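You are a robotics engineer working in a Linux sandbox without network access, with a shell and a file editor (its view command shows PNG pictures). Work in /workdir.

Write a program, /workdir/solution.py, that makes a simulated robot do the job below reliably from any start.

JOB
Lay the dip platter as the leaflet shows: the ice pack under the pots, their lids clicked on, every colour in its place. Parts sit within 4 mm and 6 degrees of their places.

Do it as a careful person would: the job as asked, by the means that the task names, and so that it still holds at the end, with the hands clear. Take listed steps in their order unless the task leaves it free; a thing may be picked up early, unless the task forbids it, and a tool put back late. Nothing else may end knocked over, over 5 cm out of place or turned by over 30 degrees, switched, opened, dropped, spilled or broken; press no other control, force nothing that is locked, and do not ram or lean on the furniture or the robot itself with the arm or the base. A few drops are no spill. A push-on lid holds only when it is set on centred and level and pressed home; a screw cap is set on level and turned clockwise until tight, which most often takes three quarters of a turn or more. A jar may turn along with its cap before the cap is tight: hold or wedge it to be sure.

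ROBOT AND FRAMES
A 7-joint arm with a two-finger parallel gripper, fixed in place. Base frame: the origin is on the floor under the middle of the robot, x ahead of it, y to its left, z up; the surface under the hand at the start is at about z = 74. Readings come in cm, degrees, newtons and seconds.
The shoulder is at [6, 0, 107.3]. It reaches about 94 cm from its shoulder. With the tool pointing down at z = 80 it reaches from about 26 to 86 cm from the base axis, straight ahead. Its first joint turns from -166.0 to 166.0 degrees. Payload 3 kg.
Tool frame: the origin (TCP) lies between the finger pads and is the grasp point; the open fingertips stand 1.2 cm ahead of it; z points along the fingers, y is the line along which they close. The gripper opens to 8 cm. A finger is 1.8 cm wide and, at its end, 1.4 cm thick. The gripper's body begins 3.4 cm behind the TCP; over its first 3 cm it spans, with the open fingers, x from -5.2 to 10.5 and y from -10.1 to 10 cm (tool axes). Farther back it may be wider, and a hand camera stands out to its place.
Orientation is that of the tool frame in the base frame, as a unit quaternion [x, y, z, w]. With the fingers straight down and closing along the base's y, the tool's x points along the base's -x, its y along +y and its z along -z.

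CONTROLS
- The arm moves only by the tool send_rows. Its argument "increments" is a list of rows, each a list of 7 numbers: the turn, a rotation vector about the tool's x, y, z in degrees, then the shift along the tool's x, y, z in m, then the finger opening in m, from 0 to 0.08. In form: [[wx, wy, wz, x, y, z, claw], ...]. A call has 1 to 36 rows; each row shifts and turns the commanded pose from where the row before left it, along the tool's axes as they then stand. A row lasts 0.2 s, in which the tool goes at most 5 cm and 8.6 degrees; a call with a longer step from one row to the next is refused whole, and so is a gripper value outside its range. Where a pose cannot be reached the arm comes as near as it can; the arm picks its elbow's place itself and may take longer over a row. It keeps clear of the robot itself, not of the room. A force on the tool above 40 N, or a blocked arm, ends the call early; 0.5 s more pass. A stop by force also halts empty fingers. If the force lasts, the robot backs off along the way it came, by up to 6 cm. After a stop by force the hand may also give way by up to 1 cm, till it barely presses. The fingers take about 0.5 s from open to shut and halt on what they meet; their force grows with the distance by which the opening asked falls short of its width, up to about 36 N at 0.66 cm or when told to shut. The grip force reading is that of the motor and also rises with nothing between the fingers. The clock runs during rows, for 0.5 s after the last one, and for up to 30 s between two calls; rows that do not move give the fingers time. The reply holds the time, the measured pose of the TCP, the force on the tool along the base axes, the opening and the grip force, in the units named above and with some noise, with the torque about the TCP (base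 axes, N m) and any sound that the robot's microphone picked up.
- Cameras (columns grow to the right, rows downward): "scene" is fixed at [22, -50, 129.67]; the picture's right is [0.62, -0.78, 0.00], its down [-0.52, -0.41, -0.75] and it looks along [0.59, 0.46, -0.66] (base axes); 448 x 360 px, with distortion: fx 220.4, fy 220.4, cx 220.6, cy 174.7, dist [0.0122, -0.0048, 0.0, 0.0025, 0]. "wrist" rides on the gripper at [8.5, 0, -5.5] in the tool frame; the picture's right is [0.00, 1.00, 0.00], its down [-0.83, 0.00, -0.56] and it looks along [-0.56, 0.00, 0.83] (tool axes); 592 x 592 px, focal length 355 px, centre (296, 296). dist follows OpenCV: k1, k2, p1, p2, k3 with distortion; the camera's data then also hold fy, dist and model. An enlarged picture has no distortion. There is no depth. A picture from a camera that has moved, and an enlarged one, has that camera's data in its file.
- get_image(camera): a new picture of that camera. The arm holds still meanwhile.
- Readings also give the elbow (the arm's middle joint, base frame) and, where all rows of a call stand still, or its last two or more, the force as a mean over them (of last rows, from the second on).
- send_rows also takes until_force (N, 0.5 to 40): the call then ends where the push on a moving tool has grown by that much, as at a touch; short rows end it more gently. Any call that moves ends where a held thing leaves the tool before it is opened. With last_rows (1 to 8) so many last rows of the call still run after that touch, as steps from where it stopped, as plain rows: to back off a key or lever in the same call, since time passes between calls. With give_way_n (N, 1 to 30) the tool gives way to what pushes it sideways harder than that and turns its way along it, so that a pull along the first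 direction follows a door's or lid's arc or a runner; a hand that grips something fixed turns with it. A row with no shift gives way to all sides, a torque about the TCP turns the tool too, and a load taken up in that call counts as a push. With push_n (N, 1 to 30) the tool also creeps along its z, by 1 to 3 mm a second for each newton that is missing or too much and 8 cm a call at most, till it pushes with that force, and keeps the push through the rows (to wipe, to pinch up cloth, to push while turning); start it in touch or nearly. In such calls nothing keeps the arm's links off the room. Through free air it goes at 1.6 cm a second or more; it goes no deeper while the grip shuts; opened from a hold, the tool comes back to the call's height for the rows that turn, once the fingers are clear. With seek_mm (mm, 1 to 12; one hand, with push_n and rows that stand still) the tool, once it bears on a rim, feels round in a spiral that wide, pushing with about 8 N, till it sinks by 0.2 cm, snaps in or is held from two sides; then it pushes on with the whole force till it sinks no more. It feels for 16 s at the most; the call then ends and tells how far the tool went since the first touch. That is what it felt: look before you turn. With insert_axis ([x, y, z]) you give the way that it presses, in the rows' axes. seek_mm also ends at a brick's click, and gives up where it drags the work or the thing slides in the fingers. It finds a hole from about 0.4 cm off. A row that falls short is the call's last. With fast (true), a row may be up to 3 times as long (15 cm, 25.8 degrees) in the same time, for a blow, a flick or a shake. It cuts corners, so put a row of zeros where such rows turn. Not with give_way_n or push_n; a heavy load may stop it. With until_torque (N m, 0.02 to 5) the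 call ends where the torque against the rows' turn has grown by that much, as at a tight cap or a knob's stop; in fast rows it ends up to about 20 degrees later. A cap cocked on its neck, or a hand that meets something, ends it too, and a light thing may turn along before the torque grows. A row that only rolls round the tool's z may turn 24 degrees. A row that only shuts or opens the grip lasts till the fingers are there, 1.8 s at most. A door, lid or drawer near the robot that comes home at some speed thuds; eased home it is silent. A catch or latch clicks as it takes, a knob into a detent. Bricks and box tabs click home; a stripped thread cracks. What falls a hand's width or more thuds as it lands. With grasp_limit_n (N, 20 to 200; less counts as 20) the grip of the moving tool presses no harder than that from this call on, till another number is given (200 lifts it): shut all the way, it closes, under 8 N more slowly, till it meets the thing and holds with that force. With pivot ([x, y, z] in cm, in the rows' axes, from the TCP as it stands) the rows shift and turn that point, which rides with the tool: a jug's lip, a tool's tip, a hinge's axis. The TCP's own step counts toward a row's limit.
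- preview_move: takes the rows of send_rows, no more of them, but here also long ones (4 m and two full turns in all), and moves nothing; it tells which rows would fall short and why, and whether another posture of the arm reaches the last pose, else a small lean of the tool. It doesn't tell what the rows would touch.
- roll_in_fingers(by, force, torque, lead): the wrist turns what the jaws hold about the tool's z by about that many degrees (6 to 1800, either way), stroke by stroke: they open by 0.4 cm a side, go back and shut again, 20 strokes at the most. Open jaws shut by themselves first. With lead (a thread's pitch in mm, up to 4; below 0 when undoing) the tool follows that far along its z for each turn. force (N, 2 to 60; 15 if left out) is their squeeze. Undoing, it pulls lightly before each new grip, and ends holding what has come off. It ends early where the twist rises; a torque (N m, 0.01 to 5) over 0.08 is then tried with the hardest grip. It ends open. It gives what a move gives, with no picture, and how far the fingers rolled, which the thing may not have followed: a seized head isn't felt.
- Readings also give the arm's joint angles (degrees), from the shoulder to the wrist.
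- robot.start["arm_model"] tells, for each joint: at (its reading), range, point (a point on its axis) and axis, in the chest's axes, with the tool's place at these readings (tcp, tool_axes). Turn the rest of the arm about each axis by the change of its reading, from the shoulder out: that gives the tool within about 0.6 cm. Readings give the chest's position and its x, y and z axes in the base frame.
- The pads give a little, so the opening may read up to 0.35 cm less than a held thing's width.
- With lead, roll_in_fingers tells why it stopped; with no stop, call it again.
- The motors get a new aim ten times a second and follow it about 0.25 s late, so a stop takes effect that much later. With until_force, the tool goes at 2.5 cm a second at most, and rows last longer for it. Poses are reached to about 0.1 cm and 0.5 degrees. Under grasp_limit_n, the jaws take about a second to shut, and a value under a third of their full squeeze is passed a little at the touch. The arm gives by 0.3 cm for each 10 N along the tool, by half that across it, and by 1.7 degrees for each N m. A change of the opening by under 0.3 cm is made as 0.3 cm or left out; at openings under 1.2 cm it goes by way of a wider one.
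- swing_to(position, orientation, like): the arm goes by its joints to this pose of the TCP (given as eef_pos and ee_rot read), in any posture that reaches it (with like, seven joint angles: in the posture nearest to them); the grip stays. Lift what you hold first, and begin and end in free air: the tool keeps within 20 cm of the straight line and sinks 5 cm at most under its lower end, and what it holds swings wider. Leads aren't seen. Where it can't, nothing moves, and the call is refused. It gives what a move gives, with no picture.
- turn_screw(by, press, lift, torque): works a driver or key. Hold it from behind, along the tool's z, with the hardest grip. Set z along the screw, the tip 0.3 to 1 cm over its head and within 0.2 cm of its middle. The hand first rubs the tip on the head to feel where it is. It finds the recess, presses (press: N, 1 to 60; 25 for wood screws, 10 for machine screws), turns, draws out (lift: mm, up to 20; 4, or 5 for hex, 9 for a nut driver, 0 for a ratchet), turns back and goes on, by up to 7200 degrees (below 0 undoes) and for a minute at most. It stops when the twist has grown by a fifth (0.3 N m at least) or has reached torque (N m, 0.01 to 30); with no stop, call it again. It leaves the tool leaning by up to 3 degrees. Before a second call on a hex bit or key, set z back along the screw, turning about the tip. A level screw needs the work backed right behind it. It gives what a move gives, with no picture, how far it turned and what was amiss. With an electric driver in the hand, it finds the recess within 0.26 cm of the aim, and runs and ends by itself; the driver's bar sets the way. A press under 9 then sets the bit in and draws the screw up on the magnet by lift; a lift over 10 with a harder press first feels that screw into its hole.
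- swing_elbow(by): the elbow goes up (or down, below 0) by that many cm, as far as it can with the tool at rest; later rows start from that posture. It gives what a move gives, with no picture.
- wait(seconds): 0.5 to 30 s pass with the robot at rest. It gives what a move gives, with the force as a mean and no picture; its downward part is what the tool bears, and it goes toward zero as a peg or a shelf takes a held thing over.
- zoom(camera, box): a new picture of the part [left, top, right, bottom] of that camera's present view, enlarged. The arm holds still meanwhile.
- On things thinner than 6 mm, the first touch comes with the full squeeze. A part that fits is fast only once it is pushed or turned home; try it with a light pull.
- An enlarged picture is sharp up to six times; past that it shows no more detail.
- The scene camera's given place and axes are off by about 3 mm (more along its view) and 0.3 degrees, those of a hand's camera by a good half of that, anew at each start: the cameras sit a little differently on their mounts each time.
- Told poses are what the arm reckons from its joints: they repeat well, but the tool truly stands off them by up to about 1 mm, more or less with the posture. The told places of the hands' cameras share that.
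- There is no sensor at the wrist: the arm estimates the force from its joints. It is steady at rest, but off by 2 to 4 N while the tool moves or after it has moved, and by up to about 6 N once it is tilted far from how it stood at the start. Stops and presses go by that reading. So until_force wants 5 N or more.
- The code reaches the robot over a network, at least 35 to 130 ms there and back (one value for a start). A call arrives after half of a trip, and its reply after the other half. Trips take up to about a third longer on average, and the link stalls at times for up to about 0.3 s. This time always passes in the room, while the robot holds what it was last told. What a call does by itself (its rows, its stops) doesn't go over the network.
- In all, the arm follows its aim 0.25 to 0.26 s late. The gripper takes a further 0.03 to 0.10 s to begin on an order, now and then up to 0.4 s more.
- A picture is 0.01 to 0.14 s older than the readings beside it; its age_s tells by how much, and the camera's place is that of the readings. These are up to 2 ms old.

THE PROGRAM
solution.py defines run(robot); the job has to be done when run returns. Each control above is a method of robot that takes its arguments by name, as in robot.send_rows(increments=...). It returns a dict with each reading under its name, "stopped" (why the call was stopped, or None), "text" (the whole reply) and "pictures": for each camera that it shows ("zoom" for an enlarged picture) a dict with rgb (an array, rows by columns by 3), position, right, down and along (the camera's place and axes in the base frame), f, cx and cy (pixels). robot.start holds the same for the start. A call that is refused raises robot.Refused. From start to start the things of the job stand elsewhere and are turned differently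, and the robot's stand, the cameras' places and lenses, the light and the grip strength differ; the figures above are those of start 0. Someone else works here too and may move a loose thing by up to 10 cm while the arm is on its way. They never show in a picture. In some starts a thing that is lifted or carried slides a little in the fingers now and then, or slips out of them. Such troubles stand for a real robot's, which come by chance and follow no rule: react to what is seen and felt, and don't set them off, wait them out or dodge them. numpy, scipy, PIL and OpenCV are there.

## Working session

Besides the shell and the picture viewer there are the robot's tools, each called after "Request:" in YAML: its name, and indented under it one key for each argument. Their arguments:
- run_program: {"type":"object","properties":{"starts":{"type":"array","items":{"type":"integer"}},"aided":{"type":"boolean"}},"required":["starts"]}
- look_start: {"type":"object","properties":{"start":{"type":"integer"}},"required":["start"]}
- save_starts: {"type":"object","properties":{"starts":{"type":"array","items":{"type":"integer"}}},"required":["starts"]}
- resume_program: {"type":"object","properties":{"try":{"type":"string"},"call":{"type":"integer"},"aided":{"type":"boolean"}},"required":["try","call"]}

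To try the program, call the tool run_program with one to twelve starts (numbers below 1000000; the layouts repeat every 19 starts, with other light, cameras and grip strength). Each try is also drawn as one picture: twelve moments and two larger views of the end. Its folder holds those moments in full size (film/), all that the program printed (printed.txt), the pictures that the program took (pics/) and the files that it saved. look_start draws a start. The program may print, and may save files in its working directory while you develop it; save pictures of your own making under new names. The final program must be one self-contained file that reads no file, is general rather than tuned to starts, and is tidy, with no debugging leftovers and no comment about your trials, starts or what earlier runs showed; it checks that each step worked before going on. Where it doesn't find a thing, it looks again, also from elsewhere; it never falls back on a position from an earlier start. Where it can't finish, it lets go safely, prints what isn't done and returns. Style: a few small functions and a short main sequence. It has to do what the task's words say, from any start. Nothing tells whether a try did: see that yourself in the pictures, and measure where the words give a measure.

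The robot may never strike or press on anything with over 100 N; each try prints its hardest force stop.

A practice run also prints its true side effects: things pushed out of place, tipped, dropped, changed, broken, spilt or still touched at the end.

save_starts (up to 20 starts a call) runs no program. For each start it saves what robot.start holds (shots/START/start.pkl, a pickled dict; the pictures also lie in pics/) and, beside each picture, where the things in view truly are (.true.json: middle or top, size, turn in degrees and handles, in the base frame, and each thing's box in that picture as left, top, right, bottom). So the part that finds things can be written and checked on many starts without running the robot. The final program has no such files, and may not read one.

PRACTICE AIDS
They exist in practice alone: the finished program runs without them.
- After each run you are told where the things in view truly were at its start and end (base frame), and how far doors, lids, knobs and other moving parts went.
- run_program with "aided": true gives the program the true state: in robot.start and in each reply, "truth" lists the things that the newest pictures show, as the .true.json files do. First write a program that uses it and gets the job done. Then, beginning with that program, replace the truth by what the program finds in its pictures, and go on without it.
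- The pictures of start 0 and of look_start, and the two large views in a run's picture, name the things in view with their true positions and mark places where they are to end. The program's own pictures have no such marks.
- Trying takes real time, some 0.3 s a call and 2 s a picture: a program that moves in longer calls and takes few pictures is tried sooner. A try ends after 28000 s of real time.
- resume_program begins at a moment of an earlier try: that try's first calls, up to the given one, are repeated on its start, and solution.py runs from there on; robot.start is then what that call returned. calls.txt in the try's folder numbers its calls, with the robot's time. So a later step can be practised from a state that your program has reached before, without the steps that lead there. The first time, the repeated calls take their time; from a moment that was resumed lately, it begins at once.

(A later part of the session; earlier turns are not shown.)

Request:
run_program:
  starts: [517,518,519,520,521,522]

```text
start 517: the program ran to its end; ended at 1272 s after 739 calls; force stops 0; side effects: none; picture: runs/053_start517/film.png
truly, at the start (base frame, cm): bamboo platter middle [68.1, 20.5, 76.4], turned -90.0 degrees; ice pack middle [66.7, 51.0, 75.7], turned -90.0 degrees; pot holder middle [75.5, 51.0, 77.2], turned -90.0 degrees; blue dip pot middle [75.9, 0.0, 77.4], turned -90.0 degrees; green dip pot middle [75.9, -7.5, 77.4], turned -90.0 degrees; red dip pot middle [75.9, -15.0, 77.4], turned -90.0 degrees; dip spoon middle [76.1, -21.5, 80.4], turned -90.0 degrees; dip spoon middle [68.6, -21.5, 80.4], turned -90.0 degrees; white divider middle [60.5, 57.5, 76.2], turned -90.0 degrees; white divider middle [60.5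, 44.5, 76.2], turned -90.0 degrees; white divider middle [56.5, 57.5, 76.2], turned -90.0 degrees; white divider middle [56.5, 44.5, 76.2], turned -90.0 degrees; carrot bundle middle [58.7, -10.0, 76.5], turned -90.0 degrees; cucumber bundle middle [58.7, -21.0, 76.5], turned -90.0 degrees; red pepper bundle middle [58.7, -4.5, 76.5], turned -90.0 degrees; white radish bundle middle [58.7, 1.0, 76.5], turned -90.0 degrees
truly, at the end (base frame, cm): bamboo platter middle [68.1, 20.5, 76.4], turned -90.0 degrees; ice pack middle [73.3, 20.5, 75.7], turned -89.0 degrees; pot holder middle [72.9, 20.6, 79.4], turned -90.0 degrees; blue dip pot middle [73.0, 20.7, 79.2], turned -77.0 degrees; green dip pot middle [73.0, 29.4, 79.2], turned -77.0 degrees; red dip pot middle [73.0, 11.7, 79.2], turned 44.0 degrees; dip spoon middle [72.8, 16.2, 82.2], turned -90.0 degrees; dip spoon middle [72.9, 25.0, 82.2], turned -87.0 degrees; white divider middle [63.6, 28.4, 76.2], turned -180.0 degrees; white divider middle [63.5, 23.2, 76.2], turned 180.0 degrees; white divider middle [63.5, 12.6, 76.2], turned -180.0 degrees; white divider middle [63.6, 17.9, 76.2], turned -180.0 degrees; carrot bundle middle [63.5, 31.1, 76.5], turned -90.0 degrees; cucumber bundle middle [63.5, 25.8, 76.5], turned -90.0 degrees; red pepper bundle middle [63.5, 20.5, 76.5], turned -90.0 degrees; white radish bundle middle [63.5, 15.3, 76.5], turned -89.0 degrees
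divider: it slipped out of the fingers
The platter is laid.

start 518: the program ran to its end; ended at 1303 s after 775 calls; force stops 0; side effects: none; picture: runs/053_start518/film.png
truly, at the start (base frame, cm): bamboo platter middle [68.1, 10.5, 76.4], turned -90.0 degrees; ice pack middle [66.7, 41.0, 75.7], turned -90.0 degrees; pot holder middle [75.5, 41.0, 77.2], turned -90.0 degrees; blue dip pot middle [77.0, -7.7, 77.4], turned 96.0 degrees; green dip pot middle [75.9, -17.5, 77.4], turned -90.0 degrees; red dip pot middle [81.2, -24.5, 77.2], turned 143.0 degrees; dip spoon middle [76.1, -31.5, 80.4], turned -90.0 degrees; dip spoon middle [68.6, -31.5, 80.4], turned -90.0 degrees; white divider middle [60.5, 47.5, 76.2], turned -90.0 degrees; white divider middle [60.5, 34.5, 76.2], turned -90.0 degrees; white divider middle [56.5, 47.5, 76.2], turned -90.0 degrees; white divider middle [56.5, 34.5, 76.2], turned -90.0 degrees; carrot bundle middle [45.2, -19.1, 75.7], turned 132.0 degrees; cucumber bundle middle [58.7, -31.0, 76.5], turned -90.0 degrees; red pepper bundle middle [58.7, -14.5, 76.5], turned -90.0 degrees; white radish bundle middle [58.7, -9.0, 76.5], turned -90.0 degrees
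truly, at the end (base frame, cm): bamboo platter middle [68.2, 10.5, 76.4], turned -90.0 degrees; ice pack middle [73.1, 10.5, 75.7], turned -90.0 degrees; pot holder middle [73.2, 10.3, 79.4], turned -90.0 degrees; blue dip pot middle [73.0, 10.2, 79.2], turned 102.0 degrees; green dip pot middle [73.0, 19.1, 79.2], turned -79.0 degrees; red dip pot middle [73.2, 1.5, 79.2], turned -148.0 degrees; dip spoon middle [73.2, 14.7, 82.2], turned -88.0 degrees; dip spoon middle [73.2, 5.9, 82.2], turned -90.0 degrees; white divider middle [63.6, 18.5, 76.2], turned 180.0 degrees; white divider middle [63.5, 13.1, 76.2], turned 180.0 degrees; white divider middle [63.5, 7.9, 76.2], turned 180.0 degrees; white divider middle [63.5, 2.5, 76.2], turned 180.0 degrees; carrot bundle middle [63.6, 21.0, 76.6], turned 89.0 degrees; cucumber bundle middle [63.6, 15.9, 76.5], turned -90.0 degrees; red pepper bundle middle [63.5, 10.5, 76.6], turned -91.0 degrees; white radish bundle middle [63.5, 5.2, 76.6], turned -90.0 degrees
spoon: it slipped out of the fingers
carrot bundle: it slipped out of the fingers
The platter is laid.

start 519: the program ran to its end; ended at 1287 s after 720 calls; force stops 0; side effects: none; picture: runs/053_start519/film.png
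truly, at the start (base frame, cm): bamboo platter middle [68.1, 0.5, 76.4], turned -90.0 degrees; ice pack middle [66.7, 31.0, 75.7], turned -90.0 degrees; pot holder middle [75.5, 31.0, 77.2], turned -90.0 degrees; blue dip pot middle [75.9, -20.0, 77.4], turned -90.0 degrees; green dip pot middle [75.9, -27.5, 77.4], turned -90.0 degrees; red dip pot middle [81.4, -35.0, 77.1], turned 166.0 degrees; dip spoon middle [76.1, -41.5, 80.4], turned -90.0 degrees; dip spoon middle [68.6, -41.5, 80.4], turned -90.0 degrees; white divider middle [60.5, 37.5, 76.2], turned -90.0 degrees; white divider middle [60.5, 24.5, 76.2], turned -90.0 degrees; white divider middle [56.5, 37.5, 76.2], turned -90.0 degrees; white divider middle [56.5, 24.5, 76.2], turned -90.0 degrees; carrot bundle middle [58.7, -30.0, 76.5], turned -90.0 degrees; cucumber bundle middle [56.3, -41.6, 76.5], turned 111.0 degrees; red pepper bundle middle [58.7, -24.5, 76.5], turned -90.0 degrees; white radish bundle middle [58.7, -19.0, 76.5], turned -90.0 degrees
truly, at the end (base frame, cm): bamboo platter middle [68.1, 0.5, 76.4], turned -90.0 degrees; ice pack middle [73.1, 0.5, 75.7], turned -90.0 degrees; pot holder middle [73.3, 0.7, 79.4], turned -90.0 degrees; blue dip pot middle [73.3, 0.5, 79.2], turned 13.0 degrees; green dip pot middle [73.4, 9.4, 79.2], turned 158.0 degrees; red dip pot middle [73.1, -8.3, 79.2], turned -69.0 degrees; dip spoon middle [73.3, -3.7, 82.2], turned -90.0 degrees; dip spoon middle [73.3, 5.0, 82.2], turned -90.0 degrees; white divider middle [63.6, 8.5, 76.2], turned -180.0 degrees; white divider middle [63.5, 3.2, 76.2], turned -180.0 degrees; white divider middle [63.6, -2.1, 76.2], turned -180.0 degrees; white divider middle [63.7, -7.4, 76.2], turned -180.0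 degrees; carrot bundle middle [63.6, 11.1, 76.5], turned -90.0 degrees; cucumber bundle middle [63.5, 5.8, 76.5], turned 90.0 degrees; red pepper bundle middle [63.6, 0.6, 76.5], turned -90.0 degrees; white radish bundle middle [63.5, -4.6, 76.5], turned -90.0 degrees
red pot: the fingers met something
spoon: the fingers did not close on it
The platter is laid.

start 520: the program ran to its end; ended at 1030 s after 604 calls; force stops 0; side effects: none; picture: runs/053_start520/film.png
truly, at the start (base frame, cm): bamboo platter middle [68.1, 15.5, 76.4], turned -90.0 degrees; ice pack middle [66.7, 46.0, 75.7], turned -90.0 degrees; pot holder middle [75.5, 46.0, 77.2], turned -90.0 degrees; blue dip pot middle [78.0, -5.6, 77.4], turned 99.0 degrees; green dip pot middle [75.9, -12.5, 77.4], turned -90.0 degrees; red dip pot middle [78.8, -20.3, 77.4], turned -10.0 degrees; dip spoon middle [76.1, -26.5, 80.4], turned -90.0 degrees; dip spoon middle [68.6, -26.5, 80.4], turned -90.0 degrees; white divider middle [60.5, 52.5, 76.2], turned -90.0 degrees; white divider middle [60.5, 39.5, 76.2], turned -90.0 degrees; white divider middle [56.5, 52.5, 76.2], turned -90.0 degrees; white divider middle [56.5, 39.5, 76.2], turned -90.0 degrees; carrot bundle middle [58.7, -15.0, 76.5], turned -90.0 degrees; cucumber bundle middle [44.0, -16.0, 75.7], turned -130.0 degrees; red pepper bundle middle [58.7, -9.5, 76.5], turned -90.0 degrees; white radish bundle middle [58.7, -4.0, 76.5], turned -90.0 degrees
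truly, at the end (base frame, cm): bamboo platter middle [68.1, 15.5, 76.4], turned -90.0 degrees; ice pack middle [73.1, 15.6, 75.7], turned -90.0 degrees; pot holder middle [73.2, 15.4, 79.4], turned -90.0 degrees; blue dip pot middle [73.2, 15.5, 79.2], turned 100.0 degrees; green dip pot middle [73.4, 24.1, 79.2], turned -75.0 degrees; red dip pot middle [73.2, 6.7, 79.2], turned 108.0 degrees; dip spoon middle [73.3, 10.9, 82.2], turned -90.0 degrees; dip spoon middle [73.3, 19.8, 82.2], turned -89.0 degrees; white divider middle [63.5, 23.5, 76.2], turned 180.0 degrees; white divider middle [63.5, 18.2, 76.2], turned -180.0 degrees; white divider middle [63.6, 7.6, 76.2], turned -180.0 degrees; white divider middle [63.6, 12.9, 76.2], turned -180.0 degrees; carrot bundle middle [63.6, 26.1, 76.5], turned -90.0 degrees; cucumber bundle middle [63.6, 20.9, 76.5], turned -90.0 degrees; red pepper bundle middle [63.4, 15.5, 76.5], turned -89.0 degrees; white radish bundle middle [63.5, 10.3, 76.5], turned -90.0 degrees
The platter is laid.

start 521: the program ran to its end; ended at 1480 s after 882 calls; force stops 0; side effects: none; picture: runs/053_start521/film.png
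truly, at the start (base frame, cm): bamboo platter middle [47.8, 55.6, 76.4], turned -45.0 degrees; ice pack middle [25.2, 76.2, 75.7], turned -45.0 degrees; pot holder middle [31.5, 82.4, 77.2], turned -45.0 degrees; blue dip pot middle [69.2, 47.4, 77.4], turned -39.0 degrees; green dip pot middle [73.1, 41.3, 77.4], turned -45.0 degrees; red dip pot middle [81.8, 40.3, 77.1], turned -38.0 degrees; dip spoon middle [83.2, 31.5, 80.4], turned -45.0 degrees; dip spoon middle [77.9, 26.2, 80.4], turned -45.0 degrees; white divider middle [16.3, 76.4, 76.2], turned -45.0 degrees; white divider middle [25.5, 67.2, 76.2], turned -45.0 degrees; white divider middle [13.4, 73.5, 76.2], turned -45.0 degrees; white divider middle [22.6, 64.3, 76.2], turned -45.0 degrees; carrot bundle middle [62.7, 27.4, 76.5], turned -45.0 degrees; cucumber bundle middle [66.4, 19.9, 76.5], turned 43.0 degrees; red pepper bundle middle [58.8, 31.3, 76.5], turned -45.0 degrees; white radish bundle middle [54.9, 35.1, 76.5], turned -45.0 degrees
truly, at the end (base frame, cm): bamboo platter middle [47.8, 55.6, 76.4], turned -45.0 degrees; ice pack middle [51.2, 59.2, 75.7], turned -45.0 degrees; pot holder middle [51.5, 59.1, 79.4], turned -45.0 degrees; blue dip pot middle [51.6, 59.0, 79.2], turned -4.0 degrees; green dip pot middle [45.4, 65.2, 79.2], turned -5.0 degrees; red dip pot middle [57.6, 52.9, 79.2], turned 89.0 degrees; dip spoon middle [54.5, 56.0, 82.2], turned -44.0 degrees; dip spoon middle [48.4, 62.3, 82.2], turned -45.0 degrees; white divider middle [38.9, 57.9, 76.2], turned -135.0 degrees; white divider middle [42.7, 54.1, 76.2], turned -135.0 degrees; white divider middle [50.1, 46.6, 76.2], turned -135.0 degrees; white divider middle [46.5, 50.4, 76.2], turned -135.0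 degrees; carrot bundle middle [37.1, 59.8, 76.5], turned -45.0 degrees; cucumber bundle middle [40.9, 56.0, 76.6], turned 136.0 degrees; red pepper bundle middle [44.6, 52.3, 76.5], turned -45.0 degrees; white radish bundle middle [48.4, 48.5, 76.5], turned -45.0 degrees
ice pack: the fingers met something
ice pack: the fingers met something
ice pack: the fingers met something
ice pack: the fingers met something
ice pack: the fingers met something
ice pack: the fingers met something
The platter is laid.

start 522: the program ran to its end; ended at 1165 s after 697 calls; force stops 0; side effects: none; picture: runs/053_start522/film.png
truly, at the start (base frame, cm): bamboo platter middle [68.1, 10.5, 76.4], turned -90.0 degrees; ice pack middle [66.7, 41.0, 75.7], turned -90.0 degrees; pot holder middle [75.5, 41.0, 77.2], turned -90.0 degrees; blue dip pot middle [75.9, -10.0, 77.4], turned -90.0 degrees; green dip pot middle [75.9, -17.5, 77.4], turned -90.0 degrees; red dip pot middle [81.1, -24.6, 77.2], turned 54.0 degrees; dip spoon middle [76.1, -31.5, 80.4], turned -90.0 degrees; dip spoon middle [68.6, -31.5, 80.4], turned -90.0 degrees; white divider middle [60.5, 47.5, 76.2], turned -90.0 degrees; white divider middle [60.5, 34.5, 76.2], turned -90.0 degrees; white divider middle [56.5, 47.5, 76.2], turned -90.0 degrees; white divider middle [56.5, 34.5, 76.2], turned -90.0 degrees; carrot bundle middle [58.7, -20.0, 76.5], turned -90.0 degrees; cucumber bundle middle [45.8, -16.6, 75.7], turned 75.0 degrees; red pepper bundle middle [58.7, -14.5, 76.5], turned -90.0 degrees; white radish bundle middle [58.7, -9.0, 76.5], turned -90.0 degrees
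truly, at the end (base frame, cm): bamboo platter middle [68.1, 10.5, 76.4], turned -90.0 degrees; ice pack middle [73.2, 10.6, 75.7], turned -90.0 degrees; pot holder middle [73.0, 10.6, 79.4], turned -90.0 degrees; blue dip pot middle [73.0, 10.7, 79.2], turned -82.0 degrees; green dip pot middle [73.0, 19.3, 79.2], turned -83.0 degrees; red dip pot middle [73.0, 1.6, 79.2], turned 108.0 degrees; dip spoon middle [72.9, 14.9, 82.2], turned -90.0 degrees; dip spoon middle [72.9, 6.2, 82.2], turned -89.0 degrees; white divider middle [63.5, 13.2, 76.2], turned -180.0 degrees; white divider middle [63.4, 18.4, 76.2], turned -180.0 degrees; white divider middle [63.5, 7.9, 76.2], turned -180.0 degrees; white divider middle [63.4, 2.6, 76.2], turned 180.0 degrees; carrot bundle middle [63.5, 21.1, 76.5], turned -90.0 degrees; cucumber bundle middle [63.7, 15.8, 76.6], turned 90.0 degrees; red pepper bundle middle [63.5, 10.5, 76.5], turned -90.0 degrees; white radish bundle middle [63.6, 5.2, 76.5], turned -90.0 degrees
corn bundle: it slipped out of the fingers
cucumber bundle: it slipped out of the fingers
The platter is laid.
```

```bash
cd /workdir && md5sum solution.py final_v3.py && ls runs | tail -8 && ls runs/053_start521 && cat runs/053_start521/printed.txt
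```

```text
c6468d5b9651e35b3eead78e89359c90  solution.py
c6468d5b9651e35b3eead78e89359c90  final_v3.py
052_start141
052_start143
053_start517
053_start518
053_start519
053_start520
053_start521
053_start522
calls.txt
film
film.png
pics
printed.txt
solution.py
ice pack: the fingers met something
ice pack: the fingers met something
ice pack: the fingers met something
ice pack: the fingers met something
ice pack: the fingers met something
ice pack: the fingers met something
The platter is laid.
```

View /workdir/runs/053_start521/film.png

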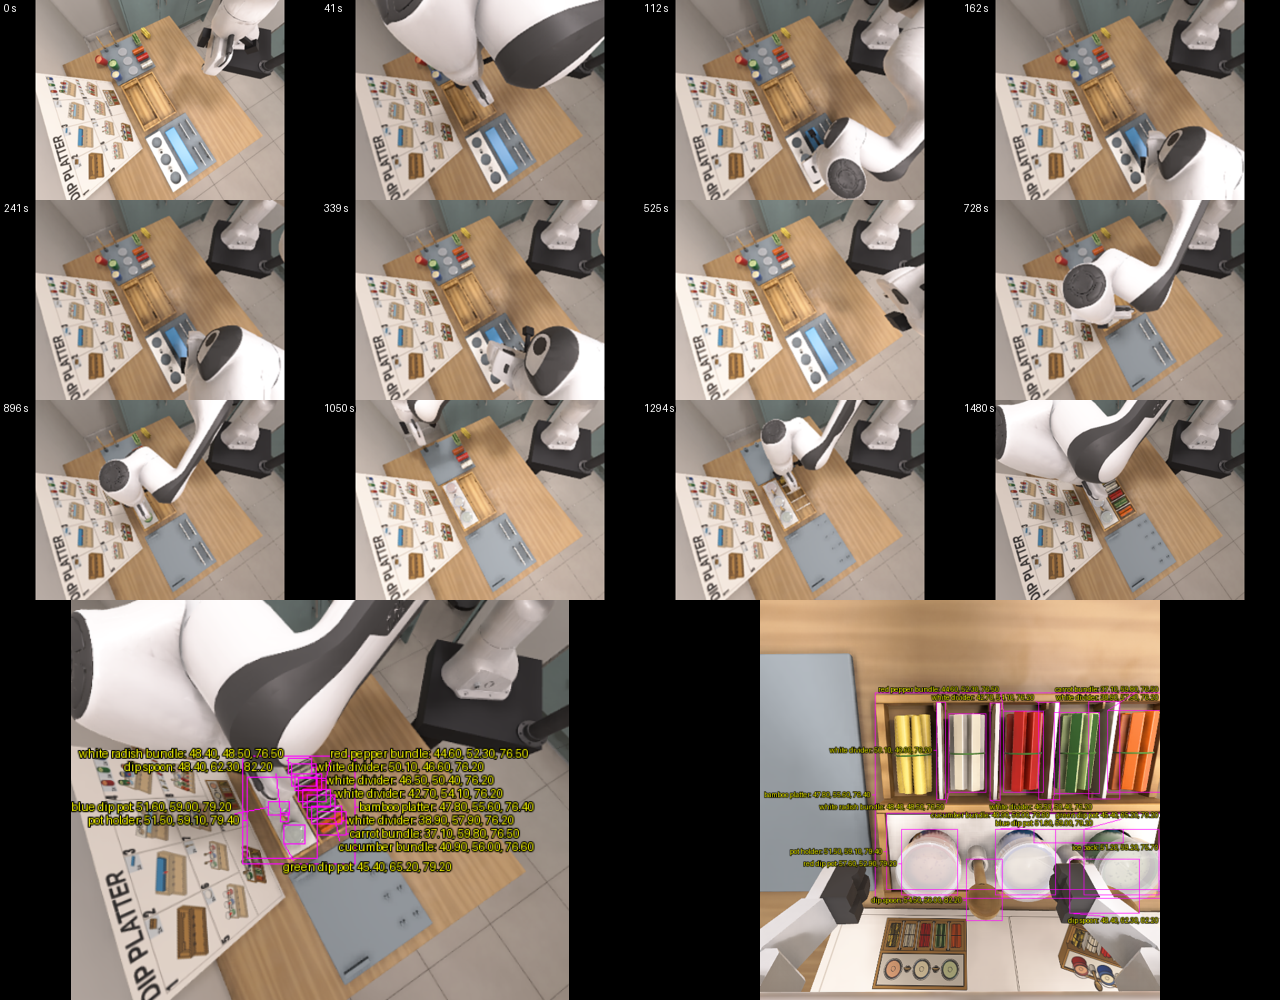

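```bash
cd /workdir && sed -n 30,110p runs/053_start521/calls.txt | cut -c1-260
```

```text
30 53.0 s wait
31 53.1 s get_image
32 54.3 s send_rows
33 56.5 s send_rows
34 57.6 s wait
35 57.7 s get_image
36 88.7 s send_rows
37 92.1 s send_rows
38 93.2 s wait
39 93.3 s get_image
40 95.2 s send_rows
41 99.2 s send_rows
42 100.3 s wait
43 100.4 s get_image
44 101.6 s send_rows
45 106.3 s send_rows
46 107.4 s wait
47 107.5 s get_image
48 109.9 s send_rows
49 110.9 s send_rows
50 111.9 s send_rows
51 113.8 s send_rows
52 114.6 s send_rows
53 117.0 s send_rows
54 118.0 s send_rows
55 119.1 s send_rows
56 123.7 s send_rows
57 124.8 s wait
58 124.9 s get_image
59 126.0 s send_rows
60 128.4 s send_rows
61 129.5 s wait
62 129.6 s get_image
63 130.8 s send_rows
64 133.9 s send_rows
65 135.0 s wait
66 135.1 s get_image
67 136.3 s send_rows
68 140.5 s send_rows
69 141.6 s wait
70 141.7 s get_image
71 142.8 s send_rows
72 147.0 s send_rows
73 148.1 s wait
74 148.2 s get_image
75 149.3 s send_rows
76 151.5 s send_rows
77 152.6 s wait
78 152.7 s get_image
79 156.0 s send_rows
80 161.6 s send_rows
81 162.7 s wait
82 162.8 s get_image
83 163.9 s send_rows
84 167.8 s send_rows
85 168.8 s wait
86 168.9 s get_image
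87 178.8 s send_rows
88 180.2 s send_rows
89 181.3 s wait
90 181.4 s get_image
91 182.5 s send_rows
92 185.1 s send_rows
93 186.2 s wait
94 186.3 s get_image
95 188.8 s send_rows
96 189.8 s send_rows
97 190.8 s send_rows
98 192.5 s send_rows
99 193.5 s send_rows
100 195.9 s send_rows
101 196.9 s send_rows
102 198.1 s send_rows
103 202.7 s send_rows
104 203.8 s wait
105 203.9 s get_image
106 205.0 s send_rows
107 207.6 s send_rows
108 208.6 s wait
109 208.7 s get_image
110 209.9 s send_rows
```

```bash
cd /workdir && cat src/50_arm.py
```

```text
# ---------------------------------------------------------------- the arm

SHOULDER = np.array([6, 0, 107.3])


class Setback(Exception):
    """A step did not work."""


def tool_at(x, y, z, heading, lean_x=0.0, lean_y=0.0):
    return pose((x, y, z), turn((lean_x, lean_y, 0)) @ turn(heading * EZ) @ DOWN)


def wrist_turn(tools):
    """How far the hand is turned from facing away from the robot, and that bearing."""
    bearing = np.degrees(np.arctan2(tools[..., 1, 3], tools[..., 0, 3]))
    heading = np.degrees(np.arctan2(-tools[..., 1, 0] - tools[..., 0, 1], tools[..., 1, 1] - tools[..., 0, 0]))
    return (heading - bearing + 135) % 360 - 135, bearing


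def stance(tool):
    """The arguments of tool_at for this pose; between two of them the wrist stays within its range."""
    heading = sum(wrist_turn(tool))
    return np.r_[tool[:3, 3], heading, between(tool_at(0, 0, 0, heading), tool)[3:5]]


def strain(tools):
    """How awkward each pose is for the arm; infinite where it is out of reach."""
    fingers = tools[:, :3, 2]
    flange = tools[:, :3, 3] - 20.7 * fingers - SHOULDER
    reach = np.hypot(dot(flange, fingers), norm(np.cross(flange, fingers), axis=1) - 8.8)
    lean, (twist, _) = np.degrees(np.arccos(np.clip(-fingers[:, 2], -1, 1))), wrist_turn(tools)
    cost = (lean / 14) ** 2 + (twist / 150) ** 2 + 2 * np.maximum(reach - 68.5, 0)
    steepest = np.where(dot(fingers[:, :2], tools[:, :2, 3]) > 0, 64, 58)
    return np.where((25 + lean / 4.5 < reach) & (reach < 70.3) & (lean < steepest) & (abs(twist - 46) < 146 - lean / 4), cost, np.inf)


def within_reach(tool):
    """The pose, drawn in towards the robot if it is too far off."""
    while np.isinf(strain(tool[None])[0]) and norm(tool[:2, 3]) > 60:
        tool = shifted(tool, -0.5 * unit(tool[:3, 3] * (1, 1, 0)))
    return tool


def hand_points(opening):
    return np.vstack([fingers_shape(round(opening, 1)).surface, palm_shape().surface])


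class Arm:
    def __init__(self, robot):
        self.robot, self.opening, self.load, self.heard = robot, 8.0, None, ""
        self.note(robot.start)
        self.aim = self.pose
        self.mount = inv(self.pose) @ camera_of(robot.start["pictures"]["wrist"])
        self.camera_fix, self.gain, self.tangled = pose(), 1.0, False

    def note(self, reply):
        self.pose = pose(reply["eef_pos"], Rotation.from_quat(reply["ee_rot"]).as_matrix())
        self.width, self.force, self.joints = reply["width"], np.array(reply["wrist_force"]), reply["joint angles"]
        self.heard += str(reply.get("heard") or "")

    def follow(self, path, **options):
        """Runs through the poses, one to a row unless that is too far. False if a force stopped it."""
        path = [nudged(a, share * between(a, b)) for a, b in zip([self.aim, *path], path)
                for share in np.linspace(0, 1, int(max(gap(a, b) / (4.9, 8.5))) + 2)[1:]]
        steps = [(between(a, b).reshape(2, 3) @ a[:3, :3]) for a, b in zip([self.aim, *path], path)]
        rows = [[*swing, *shift / 100, self.opening / 100] for shift, swing in steps]
        for first in range(0, len(rows), 36):
            reply = self.robot.send_rows(increments=np.array(rows[first:first + 36]).tolist(), **options)
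            self.note(reply)
            self.aim = self.pose if reply["stopped"] or "push_n" in options else path[first:first + 36][-1]
            if self.load and (self.width < 0.5 * self.load.width or "left the tool" in str(reply["stopped"])):
                self.load.part.pose, self.load = self.pose @ self.load.pose, None
                raise Setback("it slipped out of the fingers")
            if reply["stopped"]:
                return False
        return True

    def move(self, goal, step=4.0):
        """Goes straight to goal, easing in and out."""
        a, b = stance(self.aim), stance(goal)
        count = int(1.5 * max(norm(b[:3] - a[:3]) / step, norm(b[3:] - a[3:]) / 7.5)) + 2
        shares = np.linspace(0, 1, count + 1)[1:]
        if not self.follow([tool_at(*(a + (b - a) * share)) for share in shares ** 2 * (3 - 2 * shares)]):
            raise Setback("the hand met something")
        if (gap(self.pose, goal) > (0.8, 4)).any():
            self.aim, self.tangled = self.pose, True
            raise Setback("the arm fell short")

    def move_exactly(self, goal):
        self.move(goal, 1.5)
        for _ in range(2):
            if (gap(self.pose, goal) > (0.04, 0.3)).any():
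                self.follow([nudged(self.aim, between(self.pose, goal))] * 2)

    def lower(self, depth, step=0.25):
        """Goes down by depth or until it touches; tells how much of the way is left."""
        count, floor = int(depth / step) + 1, self.pose[2, 3] - depth
        self.follow([shifted(self.aim, -depth * (k + 1) / count * EZ) for k in range(count)], until_force=6)
        return self.pose[2, 3] - floor

    def feel_in(self):
        """Feels round for the way down where the held part bears on a rim; tells how far it sank."""
        height = self.pose[2, 3]
        self.follow([self.aim] * 2, push_n=9, seek_mm=4, insert_axis=(-self.aim[2, :3]).tolist())
        return height - self.pose[2, 3]

    def lift(self, height):
        self.move(within_reach(shifted(self.aim, height * EZ)), 1.5)

    def grip(self, opening, **options):
        self.opening = opening
        self.follow([self.aim], **options)

    def untangle(self, height):
        """Takes the hand up to this height and swings the arm back into the posture that it began in."""
        start = self.robot.start
        for _ in range(12):
            with suppress(Setback):
                self.lift(max(height - self.pose[2, 3], 0))
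                break
        if self.pose[2, 3] > height - 8:
            with suppress(self.robot.Refused):
                self.note(self.robot.swing_to(position=[*start["eef_pos"][:2], height], orientation=start["ee_rot"], like=start["joint angles"]))
        self.aim, self.tangled = self.pose, False

    def travel(self, goal, relief):
        """Goes up, across and down to goal, just high enough to clear everything, even if the load slides."""
        if self.tangled or not self.load and abs(self.joints[0]) > 115:
            self.untangle(relief.ground + 34)
        a, b = stance(self.aim), stance(goal)
        points, spare = hand_points(max(self.width, self.opening)), 1.5
        if self.load:
            points, spare = np.vstack([points, carry(self.load.pose, self.load.part.shape.surface[::3])]), self.load.part.kind.sag
        way = np.array([tool_at(*at) for at in np.linspace(a, b, 40)])
        height = max((way[:, 2, 3] + relief.rise(way, points)[:, -1]).max() + spare, relief.ground + 6.5 - (way[:, 2, :3] @ points.T).min())
        for at in a, b:
            self.move(within_reach(tool_at(*at[:2], max(height, at[2]), *at[3:])))
        if height > b[2]:
            self.move(goal, 2.0)

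    def picture(self):
        self.note(self.robot.wait(seconds=0.5))
        self.aim = self.pose
        return self.robot.get_image(camera="wrist")["pictures"]["wrist"]

    def view_of(self, picture):
        camera = camera_of(picture)
        return View(picture, camera @ self.camera_fix, camera @ inv(self.mount), self.width, self.gain)

    def look(self):
        return self.view_of(self.picture())

    def pose_to_see(self, point, distance, axes):
        """The pose with these axes from which the camera looks at the point."""
        return pose(point - axes @ carry(self.mount, distance * EZ), axes)
```

```bash
cd /workdir && cat src/80_job.py
```

```text
# ---------------------------------------------------------------- taking a part

HOVER = 7.0                                       # how far over its work the hand stops to look
SEATING = np.array([0.1, 0.04, 0.1, 1, 1, 1])     # how far off the plan a part may sit in the fingers,
SWAY = np.array([0.15, 0.08, 0.15, 1, 1.5, 1])    # and off a guess once it has swung there


def hover_over(arm, table, load):
    """Goes over the part until it shows where it is expected; gives the plan for it as it lies."""
    for inertia in 1, 4, 16:
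        over = shifted(load.grasp, HOVER * EZ)
        arm.opening = max(load.opening, 4.0)
        doubtful = load.part.misses or load.part in table.parts["ice"]
        second = [look_at(arm, table, load.part, 26, 50 * bool(load.part.misses))] if doubtful else []
        arm.travel(within_reach(over), table.relief())
        if not table.confirm(load.part, [*second, arm.look()], 0.5):
            raise Setback("it is not where it was")
        if not (load := plan_for(table, load.part, arm.pose, load.aside, inertia=inertia)):
            raise Setback("no grasp is free")
        if (gap(over, shifted(load.grasp, HOVER * EZ)) < (2.0, 20)).all():
            return load
    arm.travel(within_reach(shifted(load.grasp, HOVER * EZ)), table.relief())
    return load


def pick_up(arm, table, load):
    part, arm.opening = load.part, load.opening
    part.misses.append(load.grasp)
    arm.move_exactly(shifted(load.grasp, 3.0 * EZ))
    deeper = 0.2 * is_thin(part, part.pose)
    if arm.lower(3.0 + deeper, 0.4) > 0.4 + deeper:
        raise Setback("the fingers met something")
    arm.grip(0.0, grasp_limit_n=part.kind.squeeze)
    if not 0.75 * load.width - 0.1 < arm.width < load.width + 0.35:
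        arm.grip(load.opening)
        part.doubts.append(part.pose)
        raise Setback("the fingers did not close on it")
    load.pose = shifted(load.pose, (inv(arm.pose) @ load.grasp)[:3, 3] * (1, 0, 1))
    load.view = arm.look()
    arm.load, arm.heard, part.laid, part.pressed = load, "", False, False
    arm.lift(2.5)


def in_hand(load, view, near, spread):
    """The held part's pose in the tool's frame as the view shows it, and how surely."""
    tool = view.hand.pose
    at, share = fit(Thing(load.part.name, load.part.shape, tool @ near), [view], [], spread, tool)
    return inv(tool) @ at, share


def follow_slide(load, view):
    """Notes it if the part has slid in the fingers: each of the two pictures has to speak for its own pose."""
    def share(view, at):
        return in_hand(load, view, at, SEATING / 10)[1]

    old, down = in_hand(load, load.view, load.pose, SEATING)[0], unit(-view.hand.pose[2, :3] * (1, 0, 1))
    slid = [shifted(old, far * way) for way in ([down] if down[2] > 0.97 else [down, EZ]) for far in np.arange(0.15, load.part.kind.sag, 0.05)]
    new = max(slid, key=lambda at: share(view, at))
    if min(share(load.view, old) - share(load.view, new), share(view, new) - share(view, old)) > 0.08:
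        load.pose, load.view = new @ inv(old) @ load.pose, view
    seen, sure = in_hand(load, view, load.pose, SEATING)
    if sure > 0.78 and not load.part.kind.drop:
        load.pose = seen


def follow_swing(load, view):
    """Finds a peg in the fingers anew, slid and swung as it may be, unless it shows where it is expected."""
    def rank(seen):
        slide, swing = (load.pose @ inv(seen[0]))[:3, 3], gap(seen[0], load.pose)[1]
        return seen[1] - 0.01 * norm(slide) - 0.08 * norm(np.cross(slide, down)) - np.interp(swing, (0, 6, 36), (0, 0.06, 0.11))

    found, down = [in_hand(load, view, load.pose, SEATING)], unit(-view.hand.pose[2, :3] * (1, 0, 1))
    if found[0][1] < 0.72:
        for aside, far, angle in product((-0.4, 0, 0.4), np.arange(-0.6, load.part.kind.sag, 0.3), range(-32, 33, 4)):
            found.append(in_hand(load, view, pose(axes=turn(angle * EY)) @ shifted(load.pose, far * down + aside * np.cross(EY, down)), SWAY))
    load.pose, _ = max(found, key=rank)


# ---------------------------------------------------------------- putting it down

def find_base(table, part, view):
    """Sees where exactly the thing is that the part belongs in or on; False if it should show and does not."""
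    base, others = part.base, table.others(part.base)
    if edges_in_view(view, base, [view.hand, *others])[-1] < 0.15:
        return True
    spread = (0.2, 0.2, 0.01, 0.01, 0.01, 0.5) if part.kind.clicks else (0.45, 0.45, 0.08, 0.01, 0.01, 1.2)
    at, share = fit(base, [view], others, spread)
    if share > table.SURE:
        base.move_to(at)
    return share > table.SURE


def hook_on(arm, lid, tool):
    """Brings a lid down tilted, draws its low side against the pot and levels it, so that it cannot catch on the rim."""
    way = unit(np.cross(EZ, tool[:3, 1]))
    low = pose(lid.goal[:3, 3] + 2.4 * way)

    def tilted(angle, by=0):
        return shifted(nudged(low, np.r_[0, 0, 0, angle * np.cross(EZ, way)]) @ inv(low) @ tool, by)

    arm.move_exactly(tilted(10, 0.3 * way + 1.3 * EZ))
    arm.lower(1.1, 0.2)
    arm.follow([shifted(arm.aim, -slide * way) for slide in (0.2, 0.4, 0.55)], until_force=6)
    arm.follow([tilted(angle, (arm.aim - tilted(10))[:3, 3]) for angle in (8, 6, 4, 2, 0)], until_force=6)
    arm.follow([shifted(tool, 0.1 * way + (arm.aim - tool)[2, 3] * EZ)], until_force=6)     # takes the pot back with it


def sticks_in(view, mouth):
    """Whether the wooden handle shows in the mouth of a socket and not in front of it, where that is in sight."""
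    def wooden(points):
        pixels = view.project(mouth + points)
        return np.where(view.read(view.colours, pixels) & bits("wood"), 1, -1) @ view.read(view.free, pixels)

    front = unit((view.camera[:3, 3] - mouth) * (1, 1, 0))
    return wooden(np.linspace(0.1 * EZ, 0.8 * EZ, 5)) >= 0 >= wooden(front - np.linspace(0.1 * EZ, 0.8 * EZ, 5))


def poke_in(arm, load, tool, depth):
    """Lowers a peg into a socket of this depth; tells whether it went in. Where it meets the rim, the height of the touch
    shows how far along the line of sight the picture misled, and it is tried at small steps from there."""
    foot = (tool @ load.pose)[:3, 3]
    sight, over = unit(foot - (tool @ arm.mount)[:3, 3]), shifted(tool, (depth + 1) * EZ)
    arm.move_exactly(over)
    if (left := arm.lower(depth + 1.1, 0.2)) > depth - 1.1:
        longer = np.clip(left - depth, -0.8, 0.8)
        over = shifted(over, (left - depth) * EZ + longer * sight[2] * sight * (1, 1, 0))
        for step in 0, 0.14, -0.14, 0.28, -0.28, 0.42, -0.42:
            arm.lift(over[2, 3] - arm.aim[2, 3])
            arm.move_exactly(shifted(over, step * unit(sight * (1, 1, 0))))
            if (left := arm.lower(depth + 1, 0.15)) < depth - 1.1:
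                break
    return left < depth - 1.1 and (load.spot is None and left < 0.6 or sticks_in(arm.look(), foot + depth * EZ))


def go_in(arm, load, relief, aside):
    """Lowers the held part, gently from where it comes near anything; tells how far short it stopped."""
    part, tool = load.part, load.lowest(relief)
    if part.kind.clicks and load.spot is None:
        hook_on(arm, part, shifted(tool, aside))
        return arm.lower(max(arm.pose[2, 3] - tool[2, 3], 0) + 0.1, 0.2)
    if part.kind.peg and (depth := relief.rise((tool @ load.pose)[None], [0 * EZ])[0, 0]) > 1:
        return 0 if poke_in(arm, load, shifted(tool, aside / 2), depth) else depth
    early = max(relief.rise((tool @ load.pose)[None], part.shape.surface[::3])[0, 3], 0.8) + 0.7
    arm.move_exactly(shifted(tool, aside + early * EZ))
    left = arm.lower(early + 0.1 * np.allclose(tool, load.target))
    return left - arm.feel_in() if left > part.kind.short and part.kind.feels and load.spot is None else left


def likely_miss(load, relief, left):
    """A guess at the way in which the held part is off, from how far short it was stopped."""
    at = load.lowest(relief) @ load.pose
    ways = circle(8, yaw_of(at))
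    rises = relief.rise(np.array([shifted(at, 0.4 * way) for way in ways]), load.part.shape.surface)[:, 0]
    return ways[np.argmin(abs(rises - left) + RANDOM.uniform(0, 0.4, len(ways)))]


def put_down(arm, table, load):
    """Brings the part into its place or onto its spot, and lets go once it is in."""
    relief, aside = table.relief(load.part), np.zeros(3)
    if load.part.kind.from_front and load.spot is None:
        arm.travel(shifted(load.target, table.platter.pose[:3, :3] @ (-13, 0, 4)), relief)
    for _ in range(4):
        tool = load.lowest(relief)
        height = max(relief.rise((tool @ load.pose)[None], load.part.shape.surface[::3])[0, 2], 1) + 4.5
        arm.travel(within_reach(shifted(tool, height * EZ)), relief)
        view = arm.look()
        (follow_swing if load.part.kind.peg else follow_slide)(load, view)
        load.part.pose = view.hand.pose @ load.pose
        if load.spot is None and not find_base(table, load.part, view):
            raise Setback("its place has moved")
        relief = table.relief(load.part)
        if (left := go_in(arm, load, relief, aside)) < load.part.kind.short:
            return let_go(arm, table, load)
        aside = -0.2 * likely_miss(load, relief, left)
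        arm.lift(3)
    raise Setback("it does not go in")


def let_go(arm, table, load):
    arm.load, part = None, load.part
    arm.grip(min(load.width + 0.6, 8.0))
    if load.spot is None:
        part.move_to(part.goal)
    else:
        raised = load.spot[2, 3] - table.floor_under(load.spot[:3, 3])
        part.move_to(shifted(table.at_rest(part, load.target @ load.pose)[0], raised * EZ))
        part.detours += 1
    arm.lift(HOVER)


def misplacement(part):
    """How far the part is from its place, in cm and in degrees."""
    middle = pose(part.shape.surface.mean(0))
    far, angle = gap(part.pose @ middle, part.goal @ middle)
    return far, np.degrees(norm(part.pose[:3, 2] - part.goal[:3, 2])) if part.kind.twins is ALL_TURNS else angle


def in_place(part):
    """A loose part has to lie close to its place; the others are held there once they are in."""
    far, angle = misplacement(part)
    if part.kind.room:
        return far < part.kind.room + 0.025 * part.nudges and angle < 5
    return far < 0.48 * (1 + part.laid) and angle < 5 * (1 + part.laid)


def look_at(arm, table, part, distance, heading):
    return look_from(arm, table, carry(inv(table.boards.pose), top_of(part, part.pose)) * (1, 1, 0) + 2 * EZ, distance, -10, heading)


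def check(arm, table, part):
    """Sees how the part lies that is under the hand; a divider's height and a peg's turn show better from the side."""
    views = [arm.look()]
    if part in table.parts["dividers"] or part.twisted:
        views.append(look_at(arm, table, part, 21, 50))
    if not (table.confirm(part, views, 0.25) or table.confirm(part, views, 0.6)):
        raise Setback("it is not where it was put")
    if misplacement(part)[0] < 3:
        find_base(table, part, views[0])


# ---------------------------------------------------------------- pressing it home

def hover_tips(arm, table, part, stroke=0):
    """Brings the nearly shut fingertips over the part; gives the point on it that they aim at."""
    tool, _ = tips_on(part, table.relief(part), arm.pose, stroke)
    arm.opening = 1.0
    arm.travel(shifted(tool, HOVER * EZ), table.relief())
    return (tool @ inv(TIPS))[:3, 3]


def touch(arm, point, early=0.8):
    """Sets the fingertips on the point, going gently from so far over it; tells how far over it they touch."""
    arm.move_exactly(pose(point + (0.1 + early) * EZ, arm.aim[:3, :3]) @ TIPS)
    return arm.lower(early + 0.8, 0.2) - 0.8


def rub(arm, stops):
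    """Draws the fingertips through these offsets while they press down lightly, as far as that goes easily."""
    pressing = shifted(arm.aim, -0.13 * EZ)
    arm.follow([pressing] * 2)
    for stop in stops:
        arm.follow([shifted(pressing, shift) for shift in np.linspace((arm.aim - pressing)[:3, 3], stop, 5)[1:]], until_force=8)


def press_on(arm, table, lid):
    """Presses the lid with the fingertips until it clicks."""
    top, idle, lid.pressed = hover_tips(arm, table, lid), arm.force[2], True
    touch(arm, top)
    for _ in range(10):
        if "snap" in arm.heard or arm.force[2] - idle > 29:
            break
        arm.follow([shifted(arm.aim, -0.25 * EZ)])
    arm.lift(HOVER)
    if "snap" not in arm.heard:
        raise Setback("it did not click on")


def lies_flat(arm, table, pack):
    """Feels whether the ice pack lies on the floor of its bed; if not, rubs it to and fro so that it falls off its ledge."""
    hover_tips(arm, table, pack)
    flat_down = touch(arm, top_of(pack, pack.goal), 2.5) < 0.33
    if not flat_down:
        rub(arm, (pack.goal - pack.pose)[:3, 3] * (0.7, 0.7, 0) + 0.6 * np.array([EX, -EX, EY, -EY]) @ pack.goal[:3, :3].T)
        pack.pose = pack.goal
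    arm.lift(HOVER)
    return flat_down


def inspect(arm, table, part):
    """Takes a close look at a part that is about in its place; tells whether it is."""
    hover_tips(arm, table, part)
    check(arm, table, part)
    return in_place(part)


def draw_home(arm, table, part):
    """Draws a part that lies loose in its compartment to the middle, with the fingertips on top of it."""
    if not inspect(arm, table, part):
        part.nudges += 1
        length = np.ptp(part.shape.surface, axis=0)
        arms = np.outer((0, -0.35, 0.35), length * (length == length.max()))
        strokes = carry(part.goal, arms + part.shape.surface.mean(0)) - carry(part.pose, arms + part.shape.surface.mean(0))
        k = np.argmax(norm(strokes, axis=1) - (0, 0.12, 0.12))
        stroke = (strokes[k] + part.kind.rolls * part.pose[:3, 1] * (strokes[k] @ part.pose[:3, 1])) * (1, 1, 0)
        touch(arm, top_of(part, part.pose) + part.pose[:3, :3] @ arms[k] - stroke / 4)
        rub(arm, [stroke + 0.06 * unit(stroke)])
        arm.lift(HOVER)
        part.pose = nudged(part.pose, between(part.pose, part.goal) / 2)
        check(arm, table, part)


def dislodge(arm, table, part):
    """Draws a part that cannot be grasped where it lies some way along, with the fingertips on top of it."""
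    stroke = freeing_stroke(table, part, arm.pose)
    touch(arm, hover_tips(arm, table, part, stroke), 1.5)
    arm.follow([shifted(arm.aim, share * stroke) for share in np.linspace(0, 1, 20)], push_n=8)
    arm.lift(HOVER)
    part.pose, part.strokes = shifted(part.pose, stroke), part.strokes + 1
    raise Setback("no grasp was free, so it was drawn aside")


# ---------------------------------------------------------------- the job

def put_aside(arm, table, load):
    """Puts what the hand holds on the handiest free spot."""
    options, relief = [], table.relief(load.part)
    for spot, turns, slack, cost in spots_for(table, load.part):
        costs = cost + costs_at(spot @ turns @ inv(load.pose), relief, load.width + 0.6, slack)
        options.append((costs.min(), spot, turns[costs.argmin()]))
    _, load.spot, load.twin = min(options, key=lambda option: option[0])
    put_down(arm, table, load)


def find_mouth(arm, table, pot, views):
    """Sees which way round a pot is: its own colour shows at its base and not in its mouth."""
    middle, axis = pose(pot.shape.surface.mean(0)), pot.pose[:3, 2] @ table.boards.pose[:3, :3]
    heading = (np.degrees(np.arctan2(axis[1], axis[0])) + 70) % 180 - 70
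    end_on = look_from(arm, table, (inv(table.boards.pose) @ pot.pose @ middle)[:3, 3], 24, 10, heading)
    (own, dip), votes = 1 << pot.shape.skin[[0, -1], 6].astype(int), 0
    for view, end in product([*views, end_on], (-1, 1)):
        points = carry(pot.pose @ middle, 0.5 * circle(6) + 2.1 * end * EZ)
        facing, pixels = unit(view.camera[:3, 3] - points) @ pot.pose[:3, 2] * end, view.project(points)
        shows = view.read(view.free, pixels) & ~view.hidden(points, table.others(pot))
        votes += np.where(view.read(view.colours, pixels) & (own | dip) == own, -end, end) @ (shows * np.maximum(facing - 0.35, 0))
    if votes < 0:
        pot.pose = pot.pose @ middle @ pose(axes=turn(180 * EX)) @ inv(middle)


def find_top(arm, table, lid, views):
    """Sees which way up a lid is: from its open side, a darker band shows inside its far rim."""
    def band(view):
        eye = carry(inv(lid.pose), view.camera[:3, 3])
        ways = circle(36, np.degrees(np.arctan2(-eye[1], -eye[0])) - 40)[:9, None]
        light = view.read(view.rgb, view.project(carry(lid.pose, ways * np.linspace(1.2, 2.8, 33)[:, None] + 1.35 * EZ))).min(2) + 1
        around = np.minimum(np.maximum.accumulate(light, 1), np.maximum.accumulate(light[:, ::-1], 1)[:, ::-1])
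        return np.median(1 - (light / around).min(1)) * (unit(eye)[2] > 0.6)

    if carry(inv(lid.pose), views[0].camera[:3, 3])[2] < 0:
        lid.pose = lid.pose @ LID_UPTURNED
    local = inv(table.boards.pose) @ lid.pose
    heading = min((0, 45, -45, 90, -90, 135), key=lambda heading: abs(local[:3, 2] @ turn(heading * EZ) @ unit(3 * EZ - 2 * EX) - 0.8) // 0.1)
    if max(map(band, [*views, look_from(arm, table, local[:3, 3], 17, 0, heading)])) > 0.09:
        lid.pose = lid.pose @ LID_UPTURNED


def find_again(arm, table, part):
    """Looks for the part all over the table, and then from near, from two sides; gives the views."""
    near = []
    for _ in range(3):
        views = survey(arm, table, [part], near)
        near = [look_at(arm, table, part, 22, heading) for heading in (-30, 40)]
        if table.confirm(part, near, 0.5, 0.5 if part.kind.peg else table.SURE):      # wooden edges are easily taken for a spoon
            if part in table.parts["pots"]:
                find_mouth(arm, table, part, views + near)
            elif part in table.parts["lids"]:
                find_top(arm, table, part, near)
            return views
        part.doubts.append(part.pose)
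    raise Setback("it is lost")


def find_gone(arm, table, things):
    if things:
        with suppress(Setback):
            survey(arm, table, things)


def recover(arm, table, part):
    """Frees the hand and sees where the part, its place and their neighbours are now."""
    for _ in range(3):
        with suppress(Setback):
            if arm.load:
                put_aside(arm, table, arm.load)
            arm.grip(min(arm.width + 0.4, 8.0))
            if arm.pose[2, 3] < table.boards.pose[2, 3] + 20 and not arm.tangled:
                arm.lift(HOVER)
            return find_gone(arm, table, table.refresh(find_again(arm, table, part), part))
    raise Setback(f"the {part.name} {'could not be put down' if arm.load else 'is lost'}")


def carry_over(arm, table, load):
    load = hover_over(arm, table, load)
    pick_up(arm, table, load)
    put_down(arm, table, load)
    check(arm, table, load.part)


def bring_home(arm, table, part):
    """Does what is left to do for a part that lies in its place, or nearly."""
    if part.kind.clicks:
        press_on(arm, table, part)
    elif part in table.parts["ice"] and not lies_flat(arm, table, part):
        return check(arm, table, part)
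    elif not in_place(part):
        draw_home(arm, table, part)
    part.laid = in_place(part)


def is_done(table, part):
    """The ice pack is out of sight and out of reach once the holder is on."""
    return part.laid and (in_place(part) or part in table.parts["ice"] and table.parts["holder"][0].laid)


def is_nearly_home(part):
    reach = max(0.6 * part.kind.drop, 0.75 if part.kind.room and part.nudges < 2 else 0)
    return misplacement(part)[0] < reach or in_place(part) and not part.pressed


def is_astray(table, part):
    """Whether it lies on the platter where it does not belong, in the way of the others."""
    return (abs(carry(inv(table.platter.pose), top_of(part, part.pose))[:2]) < (10, 14)).all() and not is_nearly_home(part)


def lay_all(arm, table, parts):
    """Lays the parts of one step, and sets right what goes wrong on the way."""
    for _ in range(4 * len(parts) + 12):
        if not (waiting := [part for part in parts if not is_done(table, part)]):
            return
        waiting = [part for part in waiting if is_astray(table, part)] or waiting
        part = min(waiting, key=lambda part: misplacement(part)[0])
        try:
            if is_nearly_home(part):
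                bring_home(arm, table, part)
            elif load := next_load(table, waiting, arm.pose):
                part = load.part
                carry_over(arm, table, load)
            else:
                dislodge(arm, table, part)
        except Setback as setback:
            print(f"{part.name}: {setback}")
            recover(arm, table, part)
    raise Setback(f"the {part.name} could not be laid")


def look_over(arm, table):
    """Looks at the platter from two sides, and closely at what seems out of place; tells whether all is in place."""
    arm.grip(8.0)
    middle = carry(inv(table.boards.pose), table.platter.pose[:3, 3] + 3 * EZ)
    find_gone(arm, table, table.refresh([look_from(arm, table, middle + (0, y, 0), 24, -20) for y in (6, -6)]))
    with suppress(Setback):
        return all(is_done(table, part) or misplacement(part)[0] < 2 and inspect(arm, table, part) for part in table.loose)
    return False


def give_up(arm, table, reason):
    """Sets down what the hand holds, takes the hand clear and tells what is left to do."""
    with suppress(Setback, arm.robot.Refused):
        if arm.load:
            put_aside(arm, table, arm.load)
    with suppress(Setback, arm.robot.Refused):
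        if arm.load:
            arm.lower(arm.pose[2, 3] - table.boards.pose[2, 3])
        arm.load = None
        arm.grip(min(arm.width + 1, 8.0))
        arm.lift(HOVER)
    left = [part.name for part in table.loose if not is_done(table, part)]
    print(f"Not finished: {reason}. Not laid: {', '.join(left)}.")


def run(robot):
    arm, table = Arm(robot), Table()
    try:
        views = find_boards(arm, table)
        table.first_views = survey(arm, table, table.things[1:], views[1:2])
        table.first_finds = [copy(part) for part in table.loose]
        read_leaflet(arm, table)
        for _ in range(3):
            for parts in table.parts.values():
                lay_all(arm, table, parts)
            if look_over(arm, table):
                return print("The platter is laid.")
        raise Setback("parts keep leaving their places")
    except (Setback, robot.Refused) as reason:
        give_up(arm, table, reason)
```

```bash
cd /workdir && cat > solution.py <<'EOF'
def run(robot):
    print(robot.start["text"][:1200])
    r = robot.get_image(camera="wrist")
    for t in r.get("truth", []):
        print(str(t)[:300])
    print(robot.wait(seconds=1)["text"][:900])
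EOF
```

```text
(no output)
```

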